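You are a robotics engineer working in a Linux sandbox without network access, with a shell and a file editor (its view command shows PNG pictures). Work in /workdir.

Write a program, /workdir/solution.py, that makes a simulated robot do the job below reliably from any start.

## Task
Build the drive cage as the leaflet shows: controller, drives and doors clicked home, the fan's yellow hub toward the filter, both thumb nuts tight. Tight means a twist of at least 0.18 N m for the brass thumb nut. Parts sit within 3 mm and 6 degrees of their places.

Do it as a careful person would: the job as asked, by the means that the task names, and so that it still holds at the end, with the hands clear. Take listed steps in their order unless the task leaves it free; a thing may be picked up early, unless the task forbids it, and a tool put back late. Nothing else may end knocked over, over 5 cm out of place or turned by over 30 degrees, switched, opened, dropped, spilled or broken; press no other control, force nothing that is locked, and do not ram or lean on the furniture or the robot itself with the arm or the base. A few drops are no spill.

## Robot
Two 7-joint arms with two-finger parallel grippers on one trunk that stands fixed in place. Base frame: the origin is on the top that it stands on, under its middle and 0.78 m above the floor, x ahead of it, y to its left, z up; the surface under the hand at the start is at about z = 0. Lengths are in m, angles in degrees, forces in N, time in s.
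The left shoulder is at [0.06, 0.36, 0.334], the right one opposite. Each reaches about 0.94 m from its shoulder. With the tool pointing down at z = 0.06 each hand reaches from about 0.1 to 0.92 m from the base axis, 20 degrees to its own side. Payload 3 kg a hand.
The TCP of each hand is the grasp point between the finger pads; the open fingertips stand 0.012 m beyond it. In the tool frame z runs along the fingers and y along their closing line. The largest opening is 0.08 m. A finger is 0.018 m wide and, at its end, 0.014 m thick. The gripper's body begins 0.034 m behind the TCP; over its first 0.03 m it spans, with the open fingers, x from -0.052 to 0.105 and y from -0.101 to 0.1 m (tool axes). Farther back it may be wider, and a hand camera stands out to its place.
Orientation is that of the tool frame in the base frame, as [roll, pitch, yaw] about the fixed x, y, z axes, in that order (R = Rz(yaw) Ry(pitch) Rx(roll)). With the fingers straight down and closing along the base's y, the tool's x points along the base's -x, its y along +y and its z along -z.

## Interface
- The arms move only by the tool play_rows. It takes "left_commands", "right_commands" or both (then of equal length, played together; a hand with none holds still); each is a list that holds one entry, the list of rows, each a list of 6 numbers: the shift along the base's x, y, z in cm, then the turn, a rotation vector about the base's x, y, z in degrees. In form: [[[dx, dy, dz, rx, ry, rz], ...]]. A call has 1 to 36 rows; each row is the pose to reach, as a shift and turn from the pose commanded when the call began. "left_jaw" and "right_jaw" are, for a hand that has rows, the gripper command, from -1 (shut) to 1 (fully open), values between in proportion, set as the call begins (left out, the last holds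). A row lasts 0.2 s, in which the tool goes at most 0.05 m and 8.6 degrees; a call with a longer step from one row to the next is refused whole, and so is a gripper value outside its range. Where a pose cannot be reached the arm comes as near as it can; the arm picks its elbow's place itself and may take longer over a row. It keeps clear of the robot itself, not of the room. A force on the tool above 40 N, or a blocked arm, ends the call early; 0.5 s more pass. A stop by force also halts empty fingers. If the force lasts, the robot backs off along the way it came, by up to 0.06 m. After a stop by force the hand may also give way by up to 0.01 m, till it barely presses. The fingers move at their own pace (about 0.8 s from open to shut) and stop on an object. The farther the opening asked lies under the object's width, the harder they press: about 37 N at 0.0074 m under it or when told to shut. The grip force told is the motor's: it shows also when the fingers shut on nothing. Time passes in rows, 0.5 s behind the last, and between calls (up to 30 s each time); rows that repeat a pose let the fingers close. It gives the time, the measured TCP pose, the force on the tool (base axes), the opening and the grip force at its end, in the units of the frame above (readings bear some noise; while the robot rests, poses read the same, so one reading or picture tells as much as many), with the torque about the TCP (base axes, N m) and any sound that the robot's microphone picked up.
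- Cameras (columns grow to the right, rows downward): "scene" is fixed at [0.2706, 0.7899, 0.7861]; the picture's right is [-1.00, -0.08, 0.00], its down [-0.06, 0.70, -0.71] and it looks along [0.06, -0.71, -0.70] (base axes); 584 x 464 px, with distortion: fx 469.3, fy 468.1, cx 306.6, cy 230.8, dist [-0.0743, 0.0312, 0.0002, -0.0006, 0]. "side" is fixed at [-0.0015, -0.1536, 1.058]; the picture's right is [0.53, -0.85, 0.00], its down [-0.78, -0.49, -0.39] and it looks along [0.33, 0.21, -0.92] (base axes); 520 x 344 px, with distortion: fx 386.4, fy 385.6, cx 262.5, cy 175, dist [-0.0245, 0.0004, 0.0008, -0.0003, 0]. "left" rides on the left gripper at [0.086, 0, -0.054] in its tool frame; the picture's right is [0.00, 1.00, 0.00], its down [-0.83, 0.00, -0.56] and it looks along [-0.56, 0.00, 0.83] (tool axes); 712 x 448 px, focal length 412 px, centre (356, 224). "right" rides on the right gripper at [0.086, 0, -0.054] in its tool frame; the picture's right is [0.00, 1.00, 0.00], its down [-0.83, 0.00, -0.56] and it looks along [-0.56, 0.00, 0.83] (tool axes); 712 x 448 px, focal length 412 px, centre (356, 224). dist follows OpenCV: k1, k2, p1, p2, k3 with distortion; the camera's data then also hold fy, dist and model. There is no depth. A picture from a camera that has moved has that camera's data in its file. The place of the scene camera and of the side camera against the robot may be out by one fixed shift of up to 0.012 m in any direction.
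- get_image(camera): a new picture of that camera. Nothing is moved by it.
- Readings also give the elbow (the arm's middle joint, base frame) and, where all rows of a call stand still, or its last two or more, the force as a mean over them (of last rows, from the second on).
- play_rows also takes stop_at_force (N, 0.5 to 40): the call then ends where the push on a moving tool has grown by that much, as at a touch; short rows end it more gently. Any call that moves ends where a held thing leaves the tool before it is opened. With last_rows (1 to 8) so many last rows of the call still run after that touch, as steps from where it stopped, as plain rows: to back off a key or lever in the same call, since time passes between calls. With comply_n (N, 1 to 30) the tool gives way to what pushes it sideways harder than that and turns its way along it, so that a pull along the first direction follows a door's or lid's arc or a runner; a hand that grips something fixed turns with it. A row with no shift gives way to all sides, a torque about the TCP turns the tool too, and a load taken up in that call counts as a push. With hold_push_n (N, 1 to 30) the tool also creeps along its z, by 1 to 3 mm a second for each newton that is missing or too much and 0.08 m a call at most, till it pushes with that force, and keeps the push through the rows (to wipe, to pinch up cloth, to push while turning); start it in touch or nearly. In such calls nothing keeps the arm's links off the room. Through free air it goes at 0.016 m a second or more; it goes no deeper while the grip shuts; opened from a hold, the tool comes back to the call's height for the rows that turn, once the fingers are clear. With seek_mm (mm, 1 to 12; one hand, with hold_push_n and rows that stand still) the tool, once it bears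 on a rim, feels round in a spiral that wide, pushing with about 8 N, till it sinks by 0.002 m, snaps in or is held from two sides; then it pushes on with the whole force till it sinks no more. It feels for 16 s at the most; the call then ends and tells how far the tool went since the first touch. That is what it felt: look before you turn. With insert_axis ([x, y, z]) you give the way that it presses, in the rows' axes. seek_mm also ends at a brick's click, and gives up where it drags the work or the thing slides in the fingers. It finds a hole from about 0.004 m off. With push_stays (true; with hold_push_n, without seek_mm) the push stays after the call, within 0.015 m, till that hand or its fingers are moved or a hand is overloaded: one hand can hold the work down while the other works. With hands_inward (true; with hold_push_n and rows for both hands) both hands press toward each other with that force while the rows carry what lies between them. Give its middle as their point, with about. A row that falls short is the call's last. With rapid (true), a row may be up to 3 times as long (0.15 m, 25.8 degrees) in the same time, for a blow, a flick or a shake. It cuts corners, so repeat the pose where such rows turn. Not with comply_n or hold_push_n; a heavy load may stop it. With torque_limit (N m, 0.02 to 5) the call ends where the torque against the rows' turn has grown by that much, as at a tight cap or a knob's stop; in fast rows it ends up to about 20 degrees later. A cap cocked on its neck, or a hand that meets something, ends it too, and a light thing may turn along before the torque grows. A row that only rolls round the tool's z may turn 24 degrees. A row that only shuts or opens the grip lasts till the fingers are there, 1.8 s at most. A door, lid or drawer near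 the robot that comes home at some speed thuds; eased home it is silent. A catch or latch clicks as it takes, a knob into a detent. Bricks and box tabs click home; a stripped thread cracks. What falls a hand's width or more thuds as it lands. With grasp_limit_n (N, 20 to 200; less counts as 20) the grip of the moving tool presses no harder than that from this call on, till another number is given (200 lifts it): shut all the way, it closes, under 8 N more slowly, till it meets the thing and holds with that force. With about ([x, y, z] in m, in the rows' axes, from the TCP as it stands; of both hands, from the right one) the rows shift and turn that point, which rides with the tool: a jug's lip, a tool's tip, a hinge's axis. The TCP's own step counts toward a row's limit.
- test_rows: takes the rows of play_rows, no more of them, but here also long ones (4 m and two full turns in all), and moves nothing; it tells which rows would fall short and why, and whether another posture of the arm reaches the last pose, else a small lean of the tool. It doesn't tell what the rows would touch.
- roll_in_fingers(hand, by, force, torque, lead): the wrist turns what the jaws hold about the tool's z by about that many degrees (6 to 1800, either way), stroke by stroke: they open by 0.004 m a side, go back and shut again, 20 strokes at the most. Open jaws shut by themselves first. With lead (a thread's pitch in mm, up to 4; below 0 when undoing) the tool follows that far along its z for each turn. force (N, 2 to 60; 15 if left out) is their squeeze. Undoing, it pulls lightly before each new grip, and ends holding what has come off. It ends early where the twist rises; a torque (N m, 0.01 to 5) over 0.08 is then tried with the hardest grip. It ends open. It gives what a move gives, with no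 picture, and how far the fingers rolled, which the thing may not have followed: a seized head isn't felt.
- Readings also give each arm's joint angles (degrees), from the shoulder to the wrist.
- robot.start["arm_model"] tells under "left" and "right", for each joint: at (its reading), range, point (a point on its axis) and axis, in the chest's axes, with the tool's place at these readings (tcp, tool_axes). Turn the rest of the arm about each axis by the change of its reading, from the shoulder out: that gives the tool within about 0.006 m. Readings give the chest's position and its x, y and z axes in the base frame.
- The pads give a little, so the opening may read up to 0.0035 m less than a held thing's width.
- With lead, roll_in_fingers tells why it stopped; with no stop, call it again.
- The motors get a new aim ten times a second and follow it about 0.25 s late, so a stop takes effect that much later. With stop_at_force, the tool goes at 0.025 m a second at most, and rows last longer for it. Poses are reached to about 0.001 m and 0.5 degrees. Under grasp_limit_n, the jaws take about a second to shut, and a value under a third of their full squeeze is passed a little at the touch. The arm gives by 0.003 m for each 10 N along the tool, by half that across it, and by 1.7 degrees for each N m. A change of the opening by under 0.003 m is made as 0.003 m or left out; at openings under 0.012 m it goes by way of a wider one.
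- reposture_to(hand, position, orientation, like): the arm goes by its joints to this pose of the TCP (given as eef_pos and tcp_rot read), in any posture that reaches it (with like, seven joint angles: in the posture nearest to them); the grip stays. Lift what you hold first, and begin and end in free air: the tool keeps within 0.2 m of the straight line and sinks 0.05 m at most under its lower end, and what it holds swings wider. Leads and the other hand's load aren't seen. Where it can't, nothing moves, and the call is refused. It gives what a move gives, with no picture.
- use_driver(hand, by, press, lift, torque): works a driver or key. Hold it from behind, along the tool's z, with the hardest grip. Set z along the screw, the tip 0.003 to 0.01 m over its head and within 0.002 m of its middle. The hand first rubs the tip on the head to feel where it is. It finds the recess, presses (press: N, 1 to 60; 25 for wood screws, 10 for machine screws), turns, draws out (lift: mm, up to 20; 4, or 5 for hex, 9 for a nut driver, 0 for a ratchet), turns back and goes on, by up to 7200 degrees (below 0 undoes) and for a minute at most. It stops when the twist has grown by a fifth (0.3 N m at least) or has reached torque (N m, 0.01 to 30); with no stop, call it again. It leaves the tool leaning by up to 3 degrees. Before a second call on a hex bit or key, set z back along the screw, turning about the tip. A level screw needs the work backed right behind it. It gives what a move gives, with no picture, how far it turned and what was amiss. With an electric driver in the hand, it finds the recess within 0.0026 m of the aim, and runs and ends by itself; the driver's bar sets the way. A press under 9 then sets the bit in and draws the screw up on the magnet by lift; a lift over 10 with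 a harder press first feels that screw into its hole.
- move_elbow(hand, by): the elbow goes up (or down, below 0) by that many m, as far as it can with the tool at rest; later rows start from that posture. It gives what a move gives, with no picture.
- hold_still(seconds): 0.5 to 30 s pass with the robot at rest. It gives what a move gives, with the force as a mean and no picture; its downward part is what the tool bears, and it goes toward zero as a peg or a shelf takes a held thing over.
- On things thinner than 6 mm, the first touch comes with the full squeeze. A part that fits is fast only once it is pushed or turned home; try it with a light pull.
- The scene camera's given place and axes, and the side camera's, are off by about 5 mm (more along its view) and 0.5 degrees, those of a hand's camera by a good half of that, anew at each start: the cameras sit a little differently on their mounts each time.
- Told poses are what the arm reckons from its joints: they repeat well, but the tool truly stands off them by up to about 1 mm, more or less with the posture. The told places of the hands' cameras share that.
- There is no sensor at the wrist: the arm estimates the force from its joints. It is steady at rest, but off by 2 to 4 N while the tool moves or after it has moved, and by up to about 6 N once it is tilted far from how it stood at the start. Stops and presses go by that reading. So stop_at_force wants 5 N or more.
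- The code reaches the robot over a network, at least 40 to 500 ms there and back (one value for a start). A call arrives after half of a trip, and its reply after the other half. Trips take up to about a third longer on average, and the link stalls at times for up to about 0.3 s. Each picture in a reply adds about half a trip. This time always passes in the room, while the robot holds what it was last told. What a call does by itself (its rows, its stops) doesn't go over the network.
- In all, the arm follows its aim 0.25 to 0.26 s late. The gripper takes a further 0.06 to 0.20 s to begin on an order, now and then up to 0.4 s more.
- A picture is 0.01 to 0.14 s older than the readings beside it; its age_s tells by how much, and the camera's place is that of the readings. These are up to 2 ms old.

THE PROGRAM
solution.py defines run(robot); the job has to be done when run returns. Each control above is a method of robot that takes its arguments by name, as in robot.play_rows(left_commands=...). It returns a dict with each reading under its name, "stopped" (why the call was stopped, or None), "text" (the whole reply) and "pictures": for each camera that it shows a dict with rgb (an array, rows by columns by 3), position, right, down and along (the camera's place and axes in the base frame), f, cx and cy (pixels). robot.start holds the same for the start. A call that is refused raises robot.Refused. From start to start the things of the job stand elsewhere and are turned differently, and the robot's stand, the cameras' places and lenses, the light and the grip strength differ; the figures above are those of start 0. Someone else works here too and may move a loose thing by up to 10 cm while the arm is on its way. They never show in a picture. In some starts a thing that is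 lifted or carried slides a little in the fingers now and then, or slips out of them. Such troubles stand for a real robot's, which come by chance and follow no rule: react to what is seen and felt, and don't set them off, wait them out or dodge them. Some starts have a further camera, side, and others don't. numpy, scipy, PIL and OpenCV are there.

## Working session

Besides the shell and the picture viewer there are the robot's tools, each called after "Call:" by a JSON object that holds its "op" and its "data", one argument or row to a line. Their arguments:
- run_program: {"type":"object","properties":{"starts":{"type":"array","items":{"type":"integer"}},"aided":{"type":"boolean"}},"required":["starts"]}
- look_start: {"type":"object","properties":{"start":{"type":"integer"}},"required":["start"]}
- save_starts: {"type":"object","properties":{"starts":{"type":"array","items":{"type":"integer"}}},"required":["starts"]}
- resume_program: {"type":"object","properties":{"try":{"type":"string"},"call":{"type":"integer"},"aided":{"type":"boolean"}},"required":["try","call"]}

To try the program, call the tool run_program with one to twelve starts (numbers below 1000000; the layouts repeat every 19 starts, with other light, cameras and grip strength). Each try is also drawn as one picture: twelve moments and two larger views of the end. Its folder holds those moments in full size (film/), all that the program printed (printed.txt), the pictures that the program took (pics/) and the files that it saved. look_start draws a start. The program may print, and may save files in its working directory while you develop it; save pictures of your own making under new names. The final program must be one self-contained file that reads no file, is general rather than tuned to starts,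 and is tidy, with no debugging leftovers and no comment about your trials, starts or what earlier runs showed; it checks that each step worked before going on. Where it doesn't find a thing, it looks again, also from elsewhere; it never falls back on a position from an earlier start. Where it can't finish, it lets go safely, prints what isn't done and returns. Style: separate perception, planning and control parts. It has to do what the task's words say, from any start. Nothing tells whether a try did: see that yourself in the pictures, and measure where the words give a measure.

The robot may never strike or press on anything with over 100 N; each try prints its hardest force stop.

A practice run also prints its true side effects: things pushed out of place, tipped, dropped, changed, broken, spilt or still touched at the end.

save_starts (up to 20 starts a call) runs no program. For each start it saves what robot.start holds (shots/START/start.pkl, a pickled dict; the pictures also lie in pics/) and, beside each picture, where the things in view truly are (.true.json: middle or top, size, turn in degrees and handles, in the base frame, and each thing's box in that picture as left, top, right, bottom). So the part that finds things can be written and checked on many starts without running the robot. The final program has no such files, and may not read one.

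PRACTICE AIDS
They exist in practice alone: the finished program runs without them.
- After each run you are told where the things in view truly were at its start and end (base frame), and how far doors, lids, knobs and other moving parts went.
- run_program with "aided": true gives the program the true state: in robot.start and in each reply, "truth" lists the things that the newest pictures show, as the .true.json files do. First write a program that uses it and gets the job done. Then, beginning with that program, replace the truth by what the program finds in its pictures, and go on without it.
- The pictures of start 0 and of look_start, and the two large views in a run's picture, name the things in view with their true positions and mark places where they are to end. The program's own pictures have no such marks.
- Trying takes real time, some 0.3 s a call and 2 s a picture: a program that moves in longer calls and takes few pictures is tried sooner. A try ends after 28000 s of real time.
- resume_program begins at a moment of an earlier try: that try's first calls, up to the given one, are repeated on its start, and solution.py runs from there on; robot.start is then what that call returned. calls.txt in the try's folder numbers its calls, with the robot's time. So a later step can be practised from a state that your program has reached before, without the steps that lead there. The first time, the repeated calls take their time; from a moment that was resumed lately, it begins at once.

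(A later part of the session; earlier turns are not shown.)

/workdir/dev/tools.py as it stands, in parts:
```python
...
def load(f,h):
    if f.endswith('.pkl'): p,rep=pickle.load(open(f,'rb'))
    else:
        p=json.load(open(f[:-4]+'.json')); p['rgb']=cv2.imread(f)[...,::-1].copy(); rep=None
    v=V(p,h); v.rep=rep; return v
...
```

```bash
cd /workdir && cat dev/build.py dev/lib.py dev/exp.py dev/truth.py; cat solution.py | tail -80
```

```text
import glob,sys
# usage: build.py [extra files appended]; -n NAME skips src files containing NAME
skip=[sys.argv[i+1] for i,a in enumerate(sys.argv) if a=='-n']
extra=[a for i,a in enumerate(sys.argv[1:],1) if a!='-n' and sys.argv[i-1]!='-n']
s=''.join(open(f).read() for f in sorted(glob.glob('/workdir/src/*.py')) if not any(k in f for k in skip))
s+=''.join('\n\n'+open(f).read() for f in extra)
compile(s,'solution.py','exec'); open('/workdir/solution.py','w').write(s); print(len(s.splitlines()),'lines')
import glob, pickle, json, sys, os
for _f in sorted(glob.glob('/workdir/src/*.py')): exec(compile(open(_f).read(), _f, 'exec'), globals())
np.set_printoptions(precision=2, suppress=True, linewidth=170)
def told_camera(d):
    U,_,W=np.linalg.svd(np.array([d['right'],d['down'],d['along']],float).T); return frame(d['position'],U@W)
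def tool_of(rep,hand): return frame(rep[hand+'_eef_pos'],Rotation.from_euler('xyz',rep[hand+'_tcp_rot'],degrees=True).as_matrix())
NOMINAL=frame((0.086,0,-0.054),Rotation.from_euler('xyz',[-34.23,0,90],degrees=True).as_matrix())
def told_mount(st,hand): return frame(NOMINAL[:3,3],(inverse(tool_of(st,hand))@told_camera(st['pictures'][hand]))[:3,:3])
ST0=pickle.load(open('/workdir/shots/0/start.pkl','rb'))
def loadp(f,hand,cam=False,grey=None):
    d,rep=pickle.load(open(f,'rb')); T=told_camera(d)@inverse(NOMINAL)
    if not cam: T[:3,3]=rep[hand+'_eef_pos']
    p=Picture(d,hand,T,rep[hand+'_finger_gap'],table_colour(d['rgb']) if grey is None else grey); p.rep=rep; return p
def show(outlines,poses,s=2,crop=True,gamma=1.5):
    o=outlines[0]; im=(255*np.clip(o.sight.picture.rgb/255,0,1)**(1/gamma)).astype(np.uint8)[...,::-1]
    im=cv2.resize(im,None,fx=s,fy=s,interpolation=cv2.INTER_CUBIC); al=[]
    for o,T in zip(outlines,poses):
        px=o.pixels(T); m=o.matched(T); al.append(px)
        for u,g in zip((px+.5)*s-.5,m): cv2.circle(im,tuple(np.round(u*8).astype(int)),8,(0,255,255) if g else (255,0,255),-1,cv2.LINE_AA,3)
    al=np.vstack(al)
    if crop and len(al):
        lo=np.maximum((al.min(0)-20)*s,0).astype(int); hi=((al.max(0)+20)*s).astype(int); im=im[lo[1]:hi[1],lo[0]:hi[0]]
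    return cv2.rotate(im,cv2.ROTATE_180)
def sheet(ims,out,width=1800):
    rows=[];cur=[];w=0
    for i in ims:
        if w+i.shape[1]>width and cur: rows.append(cur);cur=[];w=0
        cur.append(i[:,:width]);w+=i.shape[1]
    rows.append(cur)
    R=[]
    for r in rows:
        H=max(i.shape[0] for i in r); x=np.hstack([cv2.copyMakeBorder(i,0,H-i.shape[0],0,0,0) for i in r]); R.append(cv2.copyMakeBorder(x,0,0,0,width-x.shape[1],0))
    cv2.imwrite(out,np.vstack(R))
def pr(T): return f"{T[:3,3]*1e3} {Rotation.from_matrix(T[:3,:3]).as_euler('xyz',degrees=True)}"
def face_fit(shape,items,sd=0.7,group=None):
    """items: list of (pose, [outlines]); every pose is free (6 dof, loose); returns plane shifts in mm"""
    keys={}
    for i,s in enumerate(shape.solids):
        for k in range(len(s.normals)): keys[(i,k)]=group(i,s,k) if group else (i,k)
    names=sorted(set(keys.values()),key=str); col={n:j for j,n in enumerate(names)}; n=len(names)
    N=n+6*len(items); H=np.zeros((N,N)); g=np.zeros(N); H[:n,:n]+=np.eye(n)/(sd*MM)**2; H0=np.diag(H)[:n].copy()
    for j,(T,os_) in enumerate(items):
        H[n+6*j:n+6*j+6,n+6*j:n+6*j+6]+=np.diag(1/np.r_[[2*MM]*3,np.radians([1]*3)]**2)
        for o in os_:
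            miss,w,X,pull=o.equations(T,1.5); J=np.zeros((len(miss),N)); J[:,n+6*j:n+6*j+6]=np.c_[pull,np.cross(X-T[:3,3],pull)]
            pl=pull@T[:3,:3]
            for r,i in enumerate(o.ids):
                A=np.linalg.inv(np.array([shape.side_a[i],shape.side_b[i],shape.tangents[i]])); d=pl[r]@A
                for c in (0,1): J[r,col[keys[(shape.owners[i],shape.faces[i,c])]]]+=d[c]
            H+=J.T@(J*w[:,None]); g+=J.T@(miss*w)
    x=np.linalg.solve(H,g); s=np.sqrt(np.diag(np.linalg.inv(H)))
    for nm,j in col.items():
        if s[j]>0.9*sd*MM: continue
        if group: print('   ',nm,'%+.2f (%.2f)'%(x[j]/MM,s[j]/MM))
        else:
            so=shape.solids[nm[0]]; print('   ',nm[0],so.colour,so.normals[nm[1]],'%.2f -> %.2f (%.2f)'%(so.offsets[nm[1]]/MM,(so.offsets[nm[1]]+x[j])/MM,s[j]/MM))
M0S={'left':shift(-.0005,.0041,.0009)@NOMINAL@twist([0,0,0,*np.radians([.06,0,0])]),'right':shift(-.0019,-.0013,-.003)@NOMINAL@twist([0,0,0,*np.radians([-.07,-.03,-.03])])}
def sight(p,others=()): return Sight(p,p.tool@M0S[p.hand],[(fingers_shape(p.gap),p.tool)]+list(others))
def colours(shape,pose,sights):
    acc={}
    for s in sights:
        p=s.picture; c=p.project(carry(inverse(s.camera)@pose,shape.corners)); lo=np.maximum(c.min(0),0).astype(int); hi=np.minimum(c.max(0),p.size-1).astype(int)
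        if (hi<=lo).any(): continue
        px=np.stack(np.meshgrid(np.arange(lo[0],hi[0]),np.arange(lo[1],hi[1])),-1).reshape(-1,2)
        d,b,so,col=s.render([(shape,pose)]+s.others,px); k=b==0
        _,_,n=shape.cast(carry(inverse(pose),s.camera[:3,3]),p.rays(px[k])@s.camera[:3,:3].T@pose[:3,:3]); up=np.round(n@pose[2,:3]*2)/2
        v=p.rgb[px[k,1],px[k,0]]; nm=np.array([x.colour for x in shape.solids])[so[k]]
        for key in set(zip(nm,up)):
            m=(nm==key[0])&(up==key[1])
            if m.sum()>25: acc.setdefault((str(key[0]),float(key[1])+0),[]).append(np.median(v[m],0))
    for k in sorted(acc): print('     ',k,np.median(acc[k],0).round(),np.min(acc[k],0).round(),np.max(acc[k],0).round())
def draw_boxes(im,B,proj,col=(0,255,255)):
    sg=np.array(list(itertools.product((-1,1),repeat=3)))
    for c,A,h in zip(B.centres,B.axes,B.halves):
        X=c+(sg*h)@A.T
        for i in range(8):
            for j in range(i):
                if np.abs(sg[i]-sg[j]).sum()==2:
                    u,ok=proj(X[i]+np.linspace(0,1,8)[:,None]*(X[j]-X[i])); u=u[ok]
                    if len(u)>1: cv2.polylines(im,[np.round(u).astype(np.int32)],False,col,1,cv2.LINE_AA)
def proj_of(cam,f,c):
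    def pj(X):
        l=carry(inverse(cam),X); return f*l[:,:2]/np.maximum(l[:,2:],1e-3)+c,l[:,2]>0.04
    return pj
def linkages(st):
    chest=frame(st['chest position'],np.array(st['chest axes']).T); return {h:Linkage(st['arm_model'][h],chest) for h in HANDS}
import copy
def survey_scans(k,run='013',names=('r0','r1','r2','r3','l0','l1','l2','l3')):
    G={h:np.median([table_colour(pickle.load(open(f'runs/{run}_start{k}/{h}{i}.pkl','rb'))[0]['rgb']) for i in range(3)],0) for h in 'rl'}
    ps=[loadp(f'runs/{run}_start{k}/{n}.pkl','right' if n[0]=='r' else 'left',grey=G[n[0]]) for n in names]; M={}
    for h in HANDS:
        sel=[p for p in ps if p.hand==h]; a=copy.copy(sel[0]); a.rgb=np.mean([p.rgb for p in sel],0).astype(np.float32)
        M[h]=fit_mount(NOMINAL,NOMINAL,[a],radii=(26,18,10,6,3,2))[0]
    return [Scan(Sight(p,p.tool@M[p.hand],[(fingers_shape(p.gap),p.tool)]),[carry(p.tool,s.corners) for s in fingers_shape(p.gap).solids]+list((FIXED+BODY[p.hand].boxes(p.rep[p.hand+'_joint angles'],slice(0,3))+BODY[OTHER[p.hand]].boxes(p.rep[OTHER[p.hand]+'_joint angles'])+hand_boxes(.08).at(tool_of(p.rep,OTHER[p.hand]))).corners())) for p in ps]
OTHER={'left':'right','right':'left'}
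BODY={h:ArmBody(L) for h,L in linkages(ST0).items()}
FIXED=MAST+BODY['left'].base+BODY['right'].base
NAMES={'controller':'controller board','drive':'slim drive','fan':'cage fan','filter':'dust filter','door':'bay door','bar':'lock bar','nut':'brass thumb nut','leaflet':'drive cage leaflet','cage':'x'}
def ortho_sheet(sc,things,res=.0025):
    x,y=np.meshgrid(np.arange(.9,-.08,-res),np.arange(.8,-.7,-res),indexing='ij'); X=np.stack([x,y,0*x],-1); im=np.zeros(x.shape+(3,),np.uint8); best=np.full(x.shape,9.)
    for s in sc:
        p=s.sight.picture; l=carry(s.to_camera,X); px=p.project(l); at,seen=s.read(X); ok=p.shows(px)&(s.reach[at]>0); d=np.linalg.norm(X[...,:2]-s.sight.camera[:2,3],axis=-1); m=ok&(d<best); best[m]=d[m]
        im[m]=np.clip(p.rgb[at][m]*1.3,0,255)[:,::-1]
    for kind,P,txt in things:
        c=carry(P,SHAPES[kind].corners); u=np.c_[(.8-c[:,1])/res,(.9-c[:,0])/res].astype(np.int32); cv2.polylines(im,[cv2.convexHull(u)],True,(255,0,255),1); cv2.putText(im,txt,tuple(int(w) for w in u.min(0)),0,.38,(0,255,255))
    return im
def plain(f,s=.7):
    d,_=pickle.load(open(f,'rb')); im=cv2.rotate((255*(np.asarray(d['rgb'])/255)**.8).astype(np.uint8)[...,::-1],cv2.ROTATE_180); im=cv2.resize(im,None,fx=s,fy=s,interpolation=cv2.INTER_AREA); cv2.putText(im,os.path.basename(f)[:-4],(4,14),0,.45,(0,255,255)); return im
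import pickle,time
np.set_printoptions(precision=2,suppress=True,linewidth=170)
def tool_of(rep,hand): return frame(rep[hand+'_eef_pos'],Rotation.from_euler('xyz',rep[hand+'_tcp_rot'],degrees=True).as_matrix())
def pr(T): return f"{T[:3,3]*1e3} {Rotation.from_matrix(T[:3,:3]).as_euler('xyz',degrees=True)}"
NOMINAL=frame((0.086,0,-0.054),Rotation.from_euler('xyz',[-34.23,0,90],degrees=True).as_matrix())
M0S={'left':shift(-.0005,.0041,.0009)@NOMINAL@twist([0,0,0,*np.radians([.06,0,0])]),'right':shift(-.0019,-.0013,-.003)@NOMINAL@twist([0,0,0,*np.radians([-.07,-.03,-.03])])}
C0=shift(.34,.1304)@turn('z',-90.08)
P=lambda x,y,z,yaw=0,lean=0: shift(x,y,z)@turn('z',yaw)@turn('y',lean)@DOWN
class X:
    def __init__(s,robot):
        s.r=robot; s.rep=robot.start; st=robot.start; chest=frame(st['chest position'],np.array(st['chest axes']).T)
        s.L={h:Linkage(st['arm_model'][h],chest) for h in HANDS}; s.cmd={h:tool_of(st,h) for h in HANDS}; s.n=0
    def took(s,h,r,T,say=''):
        s.rep=r; s.cmd[h]=T
        if r['stopped']:
            A=s.prev; d=T[:3,3]-A[:3,3]; k=float(np.clip((np.array(r[h+'_eef_pos'])-A[:3,3])@d/max(d@d,1e-9),0,1)); s.cmd[h]=blend(A,T,[k])[0]
        head=r['text'][:r['text'].index('t: ')].strip(); extra={k:v for k,v in r.items() if k not in s.r.start and k not in('truth',) and 'joints allow' not in k and 'mean force' not in k and 'stopped in' not in k}
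        if say or r['stopped'] or head or extra: print(f"[{r['t']:.0f}]",say,'tcp',carry(inverse(C0),r[h+'_eef_pos'])*1e3,'F',r[h+'_force'],'M',r[h+'_torque'],'gap',r[h+'_finger_gap'],r[h+'_grasp_force'],'|',(head or r['stopped'] or '').replace('; the commanded pose now lies on the row\'s line, as far along as the tool got','').replace('the force on the tool changed by as much as was asked','FORCE'),extra or '')
        return r
    def go(s,h,T,k=0):
        q=s.L[h].postures(T)[k]
        return s.took(h,s.r.reposture_to(hand=h,position=[float(x) for x in T[:3,3]],orientation=[float(x) for x in Rotation.from_matrix(T[:3,:3]).as_euler('xyz',degrees=True)],like=[float(x) for x in q]),T)
    def mv(s,h,T=None,step=.04,jaw=None,hold=1,say='',**kw):
        A=s.cmd[h]; T=A if T is None else T; d,a=gap_between(A,T); n=int(max(1,np.ceil(d/step),np.ceil(a/8))); ps=blend(A,T,np.minimum(1,(np.arange(n+hold)+1)/n))
        rows=[[float(x) for x in np.r_[(p[:3,3]-A[:3,3])*100,np.degrees(rotation_vector(p[:3,:3]@A[:3,:3].T))]] for p in ps]
        s.prev=A
        if jaw is not None: kw[h+'_jaw']=float(max(-1,jaw/.04-1))
        return s.took(h,s.r.play_rows(**{h+'_commands':[rows]},**kw),T,say)
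    def up(s,h,dz,**kw): return s.mv(h,shift(0,0,dz)@s.cmd[h],**kw)
    def view(s,h,target,dist,yaw=0,pitch=0):
        R=P(0,0,0,yaw,34.2-pitch); c=(R@NOMINAL); return frame(np.array(target)-dist*c[:3,2]-c[:3,3],R[:3,:3])
    def pic(s,h,name=None):
        r=s.r.get_image(camera=h); d=r['pictures'][h]; r=s.rep=dict(s.rep,truth=r.get('truth',[]))
        if name: pickle.dump((d,{k:v for k,v in r.items() if k!='pictures'}),open(name+'.pkl','wb'))
        U,_,W=np.linalg.svd(np.array([d['right'],d['down'],d['along']],float).T); T=frame(r[h+'_eef_pos'],U@W@NOMINAL[:3,:3].T)
        return Picture(d,h,T,r[h+'_finger_gap'],np.array({'left':(94,93,96),'right':(97,99,102)}[h],float))
    def sight(s,p,others=()): return Sight(p,p.tool@M0S[p.hand],[(fingers_shape(p.gap),p.tool)]+list(others))
    def truth(s,name):
        return [(np.round(carry(inverse(C0),t['centre'])*1e3,1).tolist(),t['yaw'],t['tilt']) for t in s.rep.get('truth',[]) if name in t['name'] and abs(t['centre'][1]-.13)<.13 and abs(t['centre'][0]-.34)<.06]
    def look(s,h,kind,at,dist=.24,yaws=(0,),pitch=10,r=.06,name=None):
        sc=[]
        for i,y in enumerate(yaws):
            s.go(h,s.view(h,at,dist,y,pitch)); p=s.pic(h,name and f'{name}{i}'); sc.append(Scan(s.sight(p,[(CAGE,C0)]),[carry(p.tool,k.corners) for k in fingers_shape(p.gap).solids]))
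        m,T=find(kind,sc,((at[0]-r,at[0]+r),(at[1]-r,at[1]+r)),NO_BOXES); print(kind,'%.2f'%m,pr(T)); return T
    def inhand(s,h,kind,G,obs=None,name=None,slack=(2,2,2,4,4,4)):
        ps=[s.pic(h,name and name+'_own')]+([s.pic(obs,name and name+'_obs')] if obs else []); T=ps[0].tool
        F=fit_pose(SHAPES[kind],T@inverse(G),[s.sight(p,[(CAGE,C0)]+([] if p.hand==h else [(fingers_shape(ps[0].gap),T)])) for p in ps],slack,radii=(10,5,3,2))
        G2=inverse(F.pose)@T; print('inhand %.2f %d'%(F.support,F.count),pr(G@inverse(G2)),'| cage:',pr(inverse(C0)@F.pose)); return G2
import json,glob,numpy as np
def truth(k):
    out=[]
    for f in sorted(glob.glob(f'/workdir/shots/{k}/pics/*.true.json')):
        for t in json.load(open(f))['things']:
            c=t.get('centre') or t.get('middle') or t.get('top')
            if not any(o['name']==t['name'] and np.allclose(o['c'],c,atol=0.003) for o in out): t['c']=c; out.append(t)
    return out

    def boxes(self, q, which=slice(None)):
        turns, shifts = self.linkage.links(q)
        poses = np.tile(np.eye(4), turns.shape[:2] + (1, 1))
        poses[..., :3, :3], poses[..., :3, 3] = turns, shifts
        return sum((boxes.at(poses[:, index]) for index, boxes in self.links[which]), NO_BOXES)


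import pickle,time
np.set_printoptions(precision=2,suppress=True,linewidth=170)
def tool_of(rep,hand): return frame(rep[hand+'_eef_pos'],Rotation.from_euler('xyz',rep[hand+'_tcp_rot'],degrees=True).as_matrix())
def pr(T): return f"{T[:3,3]*1e3} {Rotation.from_matrix(T[:3,:3]).as_euler('xyz',degrees=True)}"
NOMINAL=frame((0.086,0,-0.054),Rotation.from_euler('xyz',[-34.23,0,90],degrees=True).as_matrix())
M0S={'left':shift(-.0005,.0041,.0009)@NOMINAL@twist([0,0,0,*np.radians([.06,0,0])]),'right':shift(-.0019,-.0013,-.003)@NOMINAL@twist([0,0,0,*np.radians([-.07,-.03,-.03])])}
C0=shift(.34,.1304)@turn('z',-90.08)
P=lambda x,y,z,yaw=0,lean=0: shift(x,y,z)@turn('z',yaw)@turn('y',lean)@DOWN
class X:
    def __init__(s,robot):
        s.r=robot; s.rep=robot.start; st=robot.start; chest=frame(st['chest position'],np.array(st['chest axes']).T)
        s.L={h:Linkage(st['arm_model'][h],chest) for h in HANDS}; s.cmd={h:tool_of(st,h) for h in HANDS}; s.n=0
    def took(s,h,r,T,say=''):
        s.rep=r; s.cmd[h]=T
        if r['stopped']:
            A=s.prev; d=T[:3,3]-A[:3,3]; k=float(np.clip((np.array(r[h+'_eef_pos'])-A[:3,3])@d/max(d@d,1e-9),0,1)); s.cmd[h]=blend(A,T,[k])[0]
        head=r['text'][:r['text'].index('t: ')].strip(); extra={k:v for k,v in r.items() if k not in s.r.start and k not in('truth',) and 'joints allow' not in k and 'mean force' not in k and 'stopped in' not in k}
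        if say or r['stopped'] or head or extra: print(f"[{r['t']:.0f}]",say,'tcp',carry(inverse(C0),r[h+'_eef_pos'])*1e3,'F',r[h+'_force'],'M',r[h+'_torque'],'gap',r[h+'_finger_gap'],r[h+'_grasp_force'],'|',(head or r['stopped'] or '').replace('; the commanded pose now lies on the row\'s line, as far along as the tool got','').replace('the force on the tool changed by as much as was asked','FORCE'),extra or '')
        return r
    def go(s,h,T,k=0):
        q=s.L[h].postures(T)[k]
        return s.took(h,s.r.reposture_to(hand=h,position=[float(x) for x in T[:3,3]],orientation=[float(x) for x in Rotation.from_matrix(T[:3,:3]).as_euler('xyz',degrees=True)],like=[float(x) for x in q]),T)
    def mv(s,h,T=None,step=.04,jaw=None,hold=1,say='',**kw):
        A=s.cmd[h]; T=A if T is None else T; d,a=gap_between(A,T); n=int(max(1,np.ceil(d/step),np.ceil(a/8))); ps=blend(A,T,np.minimum(1,(np.arange(n+hold)+1)/n))
        rows=[[float(x) for x in np.r_[(p[:3,3]-A[:3,3])*100,np.degrees(rotation_vector(p[:3,:3]@A[:3,:3].T))]] for p in ps]
        s.prev=A
        if jaw is not None: kw[h+'_jaw']=float(max(-1,jaw/.04-1))
        return s.took(h,s.r.play_rows(**{h+'_commands':[rows]},**kw),T,say)
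    def up(s,h,dz,**kw): return s.mv(h,shift(0,0,dz)@s.cmd[h],**kw)
    def view(s,h,target,dist,yaw=0,pitch=0):
        R=P(0,0,0,yaw,34.2-pitch); c=(R@NOMINAL); return frame(np.array(target)-dist*c[:3,2]-c[:3,3],R[:3,:3])
    def pic(s,h,name=None):
        r=s.r.get_image(camera=h); d=r['pictures'][h]; r=s.rep=dict(s.rep,truth=r.get('truth',[]))
        if name: pickle.dump((d,{k:v for k,v in r.items() if k!='pictures'}),open(name+'.pkl','wb'))
        U,_,W=np.linalg.svd(np.array([d['right'],d['down'],d['along']],float).T); T=frame(r[h+'_eef_pos'],U@W@NOMINAL[:3,:3].T)
        return Picture(d,h,T,r[h+'_finger_gap'],np.array({'left':(94,93,96),'right':(97,99,102)}[h],float))
    def sight(s,p,others=()): return Sight(p,p.tool@M0S[p.hand],[(fingers_shape(p.gap),p.tool)]+list(others))
    def truth(s,name):
        return [(np.round(carry(inverse(C0),t['centre'])*1e3,1).tolist(),t['yaw'],t['tilt']) for t in s.rep.get('truth',[]) if name in t['name'] and abs(t['centre'][1]-.13)<.13 and abs(t['centre'][0]-.34)<.06]
    def look(s,h,kind,at,dist=.24,yaws=(0,),pitch=10,r=.06,name=None):
        sc=[]
        for i,y in enumerate(yaws):
            s.go(h,s.view(h,at,dist,y,pitch)); p=s.pic(h,name and f'{name}{i}'); sc.append(Scan(s.sight(p,[(CAGE,C0)]),[carry(p.tool,k.corners) for k in fingers_shape(p.gap).solids]))
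        m,T=find(kind,sc,((at[0]-r,at[0]+r),(at[1]-r,at[1]+r)),NO_BOXES); print(kind,'%.2f'%m,pr(T)); return T
    def inhand(s,h,kind,G,obs=None,name=None,slack=(2,2,2,4,4,4)):
        ps=[s.pic(h,name and name+'_own')]+([s.pic(obs,name and name+'_obs')] if obs else []); T=ps[0].tool
        F=fit_pose(SHAPES[kind],T@inverse(G),[s.sight(p,[(CAGE,C0)]+([] if p.hand==h else [(fingers_shape(ps[0].gap),T)])) for p in ps],slack,radii=(10,5,3,2))
        G2=inverse(F.pose)@T; print('inhand %.2f %d'%(F.support,F.count),pr(G@inverse(G2)),'| cage:',pr(inverse(C0)@F.pose)); return G2


def run(robot):
    robot.start.setdefault('arm_model',pickle.load(open('/workdir/shots/0/start.pkl','rb'))['arm_model']) if 'arm_model' not in robot.start else 0
    x=X(robot); h='left'
    x.mv(h,jaw=.044); D=x.look(h,'door',(.466,.066,.01),yaws=(0,40))
    s=np.sign(D[2,0]); Gs=[shift(.005*s,-.0183,.013)@turn('y',70*s)@DOWN@turn('z',f) for f in (0,180)]
    G=min(Gs,key=lambda G:(D@G)[2,0]); T=D@G; print(pr(T))
    x.go(h,shift(0,0,.15)@T@shift(0,0,-.04)); x.mv(h,T@shift(0,0,-.04)); x.mv(h,T,step=.01,stop_at_force=12,say='down'); x.mv(h,jaw=0,say='grip'); x.up(h,.03,step=.015,say='up')
    G=x.inhand(h,'door',G,name='h1')
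    st=STANCES['door'][3 if s>0 else 2]; yaw=heading(D@turn('z',90))-90; D2=st.placed(.48,.04,0.0008,yaw); print(pr(D2@G))
    x.mv(h,shift(0,0,.03)@D2@G); x.mv(h,D2@G,step=.005,stop_at_force=12,say='set'); x.mv(h,jaw=.042,say='open'); x.mv(h,D2@G@shift(0,0,-.07)); p=x.pic(h,'set')
    F=refine('door',D2,[x.sight(p)],(10,5,3,2)); print('after release',pr(inverse(D2)@F.pose),F.support); D=F.pose
    G=min([shift(0,-.0183,.0125)@DOWN@turn('z',f) for f in (0,180)],key=lambda G:-(D@G)[2,0]); T=D@G; print(pr(T))
    x.mv(h,T@shift(0,0,-.06)); x.mv(h,T,step=.01,stop_at_force=12,say='down'); x.mv(h,jaw=0,say='grip'); x.up(h,.05,step=.015,say='up'); x.up(h,.2)
    x.go('right',x.view('right',(.34,.18,.15),.33,90,55))
    H=lambda z: C0@shift(-.05,0,z*MM)
    x.go(h,H(260)@G); x.mv(h,H(155)@G,say='hover'); G=x.inhand(h,'door',G,'right','hov'); x.mv(h,H(147)@G); G=x.inhand(h,'door',G,'right','hov2')
    x.mv(h,H(130)@G,step=.003,stop_at_force=12,say='touch')
    for k in range(8):
        r=x.up(h,-.0015,hold=2,say='push')
        if r[h+'_force'][2]>28 or r.get('heard'): break
    x.inhand(h,'door',G,'right','in'); x.up(h,.004); x.mv(h,jaw=.04,hold=2); x.up(h,.08); p=[x.pic(h,'end_own'),x.pic('right','end_obs')]
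    F=fit_pose(SHAPES['door'],H(136),[x.sight(q,[(CAGE,C0)]) for q in p],(2,2,3,3,3,3),(10,5,3,2)); print(pr(inverse(C0)@F.pose),F.support,x.truth('bay door'))
```

View /workdir/start0/pics/000_scene.png

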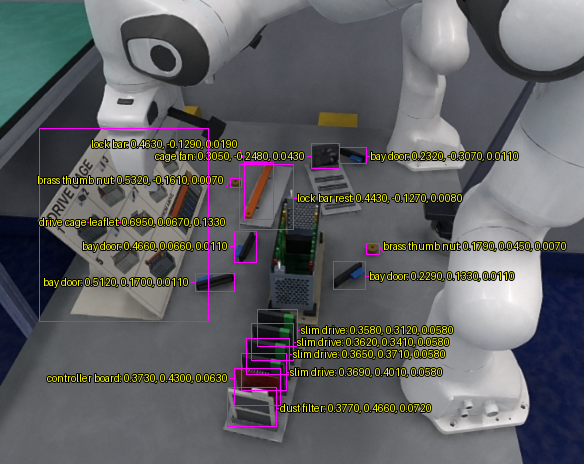

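```bash
cd /workdir && ls runs/015_start0 runs/015_start0/pics | head -40; head -5 runs/015_start0/calls.txt; tail -3 runs/015_start0/calls.txt; df -h /workdir | tail -1; python3 -c "
import pickle;s=pickle.load(open('shots/0/start.pkl','rb'));print(s.keys());print(s['text'][:600])"; cat shots/0/pics/000_scene.true.json | head -c 900
```

```text
runs/015_start0:
calls.txt
film
film.png
h1_own.pkl
pics
printed.txt
set.pkl
solution.py

runs/015_start0/pics:
125_left.json
125_left.png
127_left.json
127_left.png
134_left.json
134_left.png
140_left.json
140_left.png
1 2.5 s reposture_to
2 4.1 s play_rows
3 6.0 s reposture_to
4 7.8 s play_rows
5 9.7 s play_rows
116 170.1 s play_rows
117 171.8 s play_rows
118 173.6 s play_rows
/dev/vda        252G  1.9G   80G   3% /
dict_keys(['stopped', 'text', 't', 'left_eef_pos', 'left_tcp_rot', 'left_force', 'left_torque', 'left_finger_gap', 'left_grasp_force', 'left_joint angles', 'left_elbow', 'right_eef_pos', 'right_tcp_rot', 'right_force', 'right_torque', 'right_finger_gap', 'right_grasp_force', 'right_joint angles', 'right_elbow', 'chest position', 'chest axes', 'pictures', 'arm_model'])
t: 0.0
left_eef_pos: [0.5435, 0.2098, 0.342]
left_tcp_rot: [180.0, 0.0, 180.0]
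left_force: [0.0, 0.0, 0.0]
left_torque: [0.0, 0.0, 0.0]
left_finger_gap: 0.08
left_grasp_force: 0.1
left_joint angles: [12.1, -7.5, 5.0, 125.6, 0.7, 61.8, 16.7]
left_elbow: [0.0981, 0.3441, 0.658]
right_eef_pos: [0.5539, -0.184, 0.3156]
right_tcp_rot: [180.0, 0.0, -180.0]
right_force: [0.0, 0.0, 0.0]
right_torque: [0.0, 0.0, 0.0]
right_finger_gap: 0.08
right_grasp_force: 0.0
right_joint angles: [13.8, -2.9, 5.8, 124.6, 0.3, 58.3, 19.4]
right_elbow: [0.122, -0.3359, 0.654]
chest position: [0.0001, 0.0001, 0.3341]
ch
{"time_s": 0.0, "things": [{"name": "cage fan", "centre": [0.305, -0.248, 0.043], "size": [0.015, 0.07, 0.07], "yaw": -73.0, "tilt": 0, "foot_top_z": [0.008, 0.078], "box": [311, 143, 339, 168]}, {"name": "dust filter", "centre": [0.377, 0.466, 0.072], "size": [0.005, 0.07, 0.128], "yaw": -97.0, "tilt": 0, "foot_top_z": [0.008, 0.136], "box": [227, 387, 276, 426]}, {"name": "lock bar", "centre": [0.463, -0.129, 0.019], "size": [0.22, 0.018, 0.008], "yaw": -96.0, "tilt": 0, "foot_top_z": [0.015, 0.023], "box": [244, 162, 273, 219]}, {"name": "slim drive", "centre": [0.358, 0.312, 0.058], "size": [0.007, 0.07, 0.1], "yaw": -97.0, "tilt": 0, "foot_top_z": [0.008, 0.108], "box": [257, 309, 297, 346]}, {"name": "slim drive", "centre": [0.362, 0.341, 0.058], "size": [0.007, 0.07, 0.1], "yaw": -97.0, "tilt": 0, "foot_top_z": [0.008, 0.108], "box": [251, 323, 293, 360]}, {"name": "slim drive", "
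```

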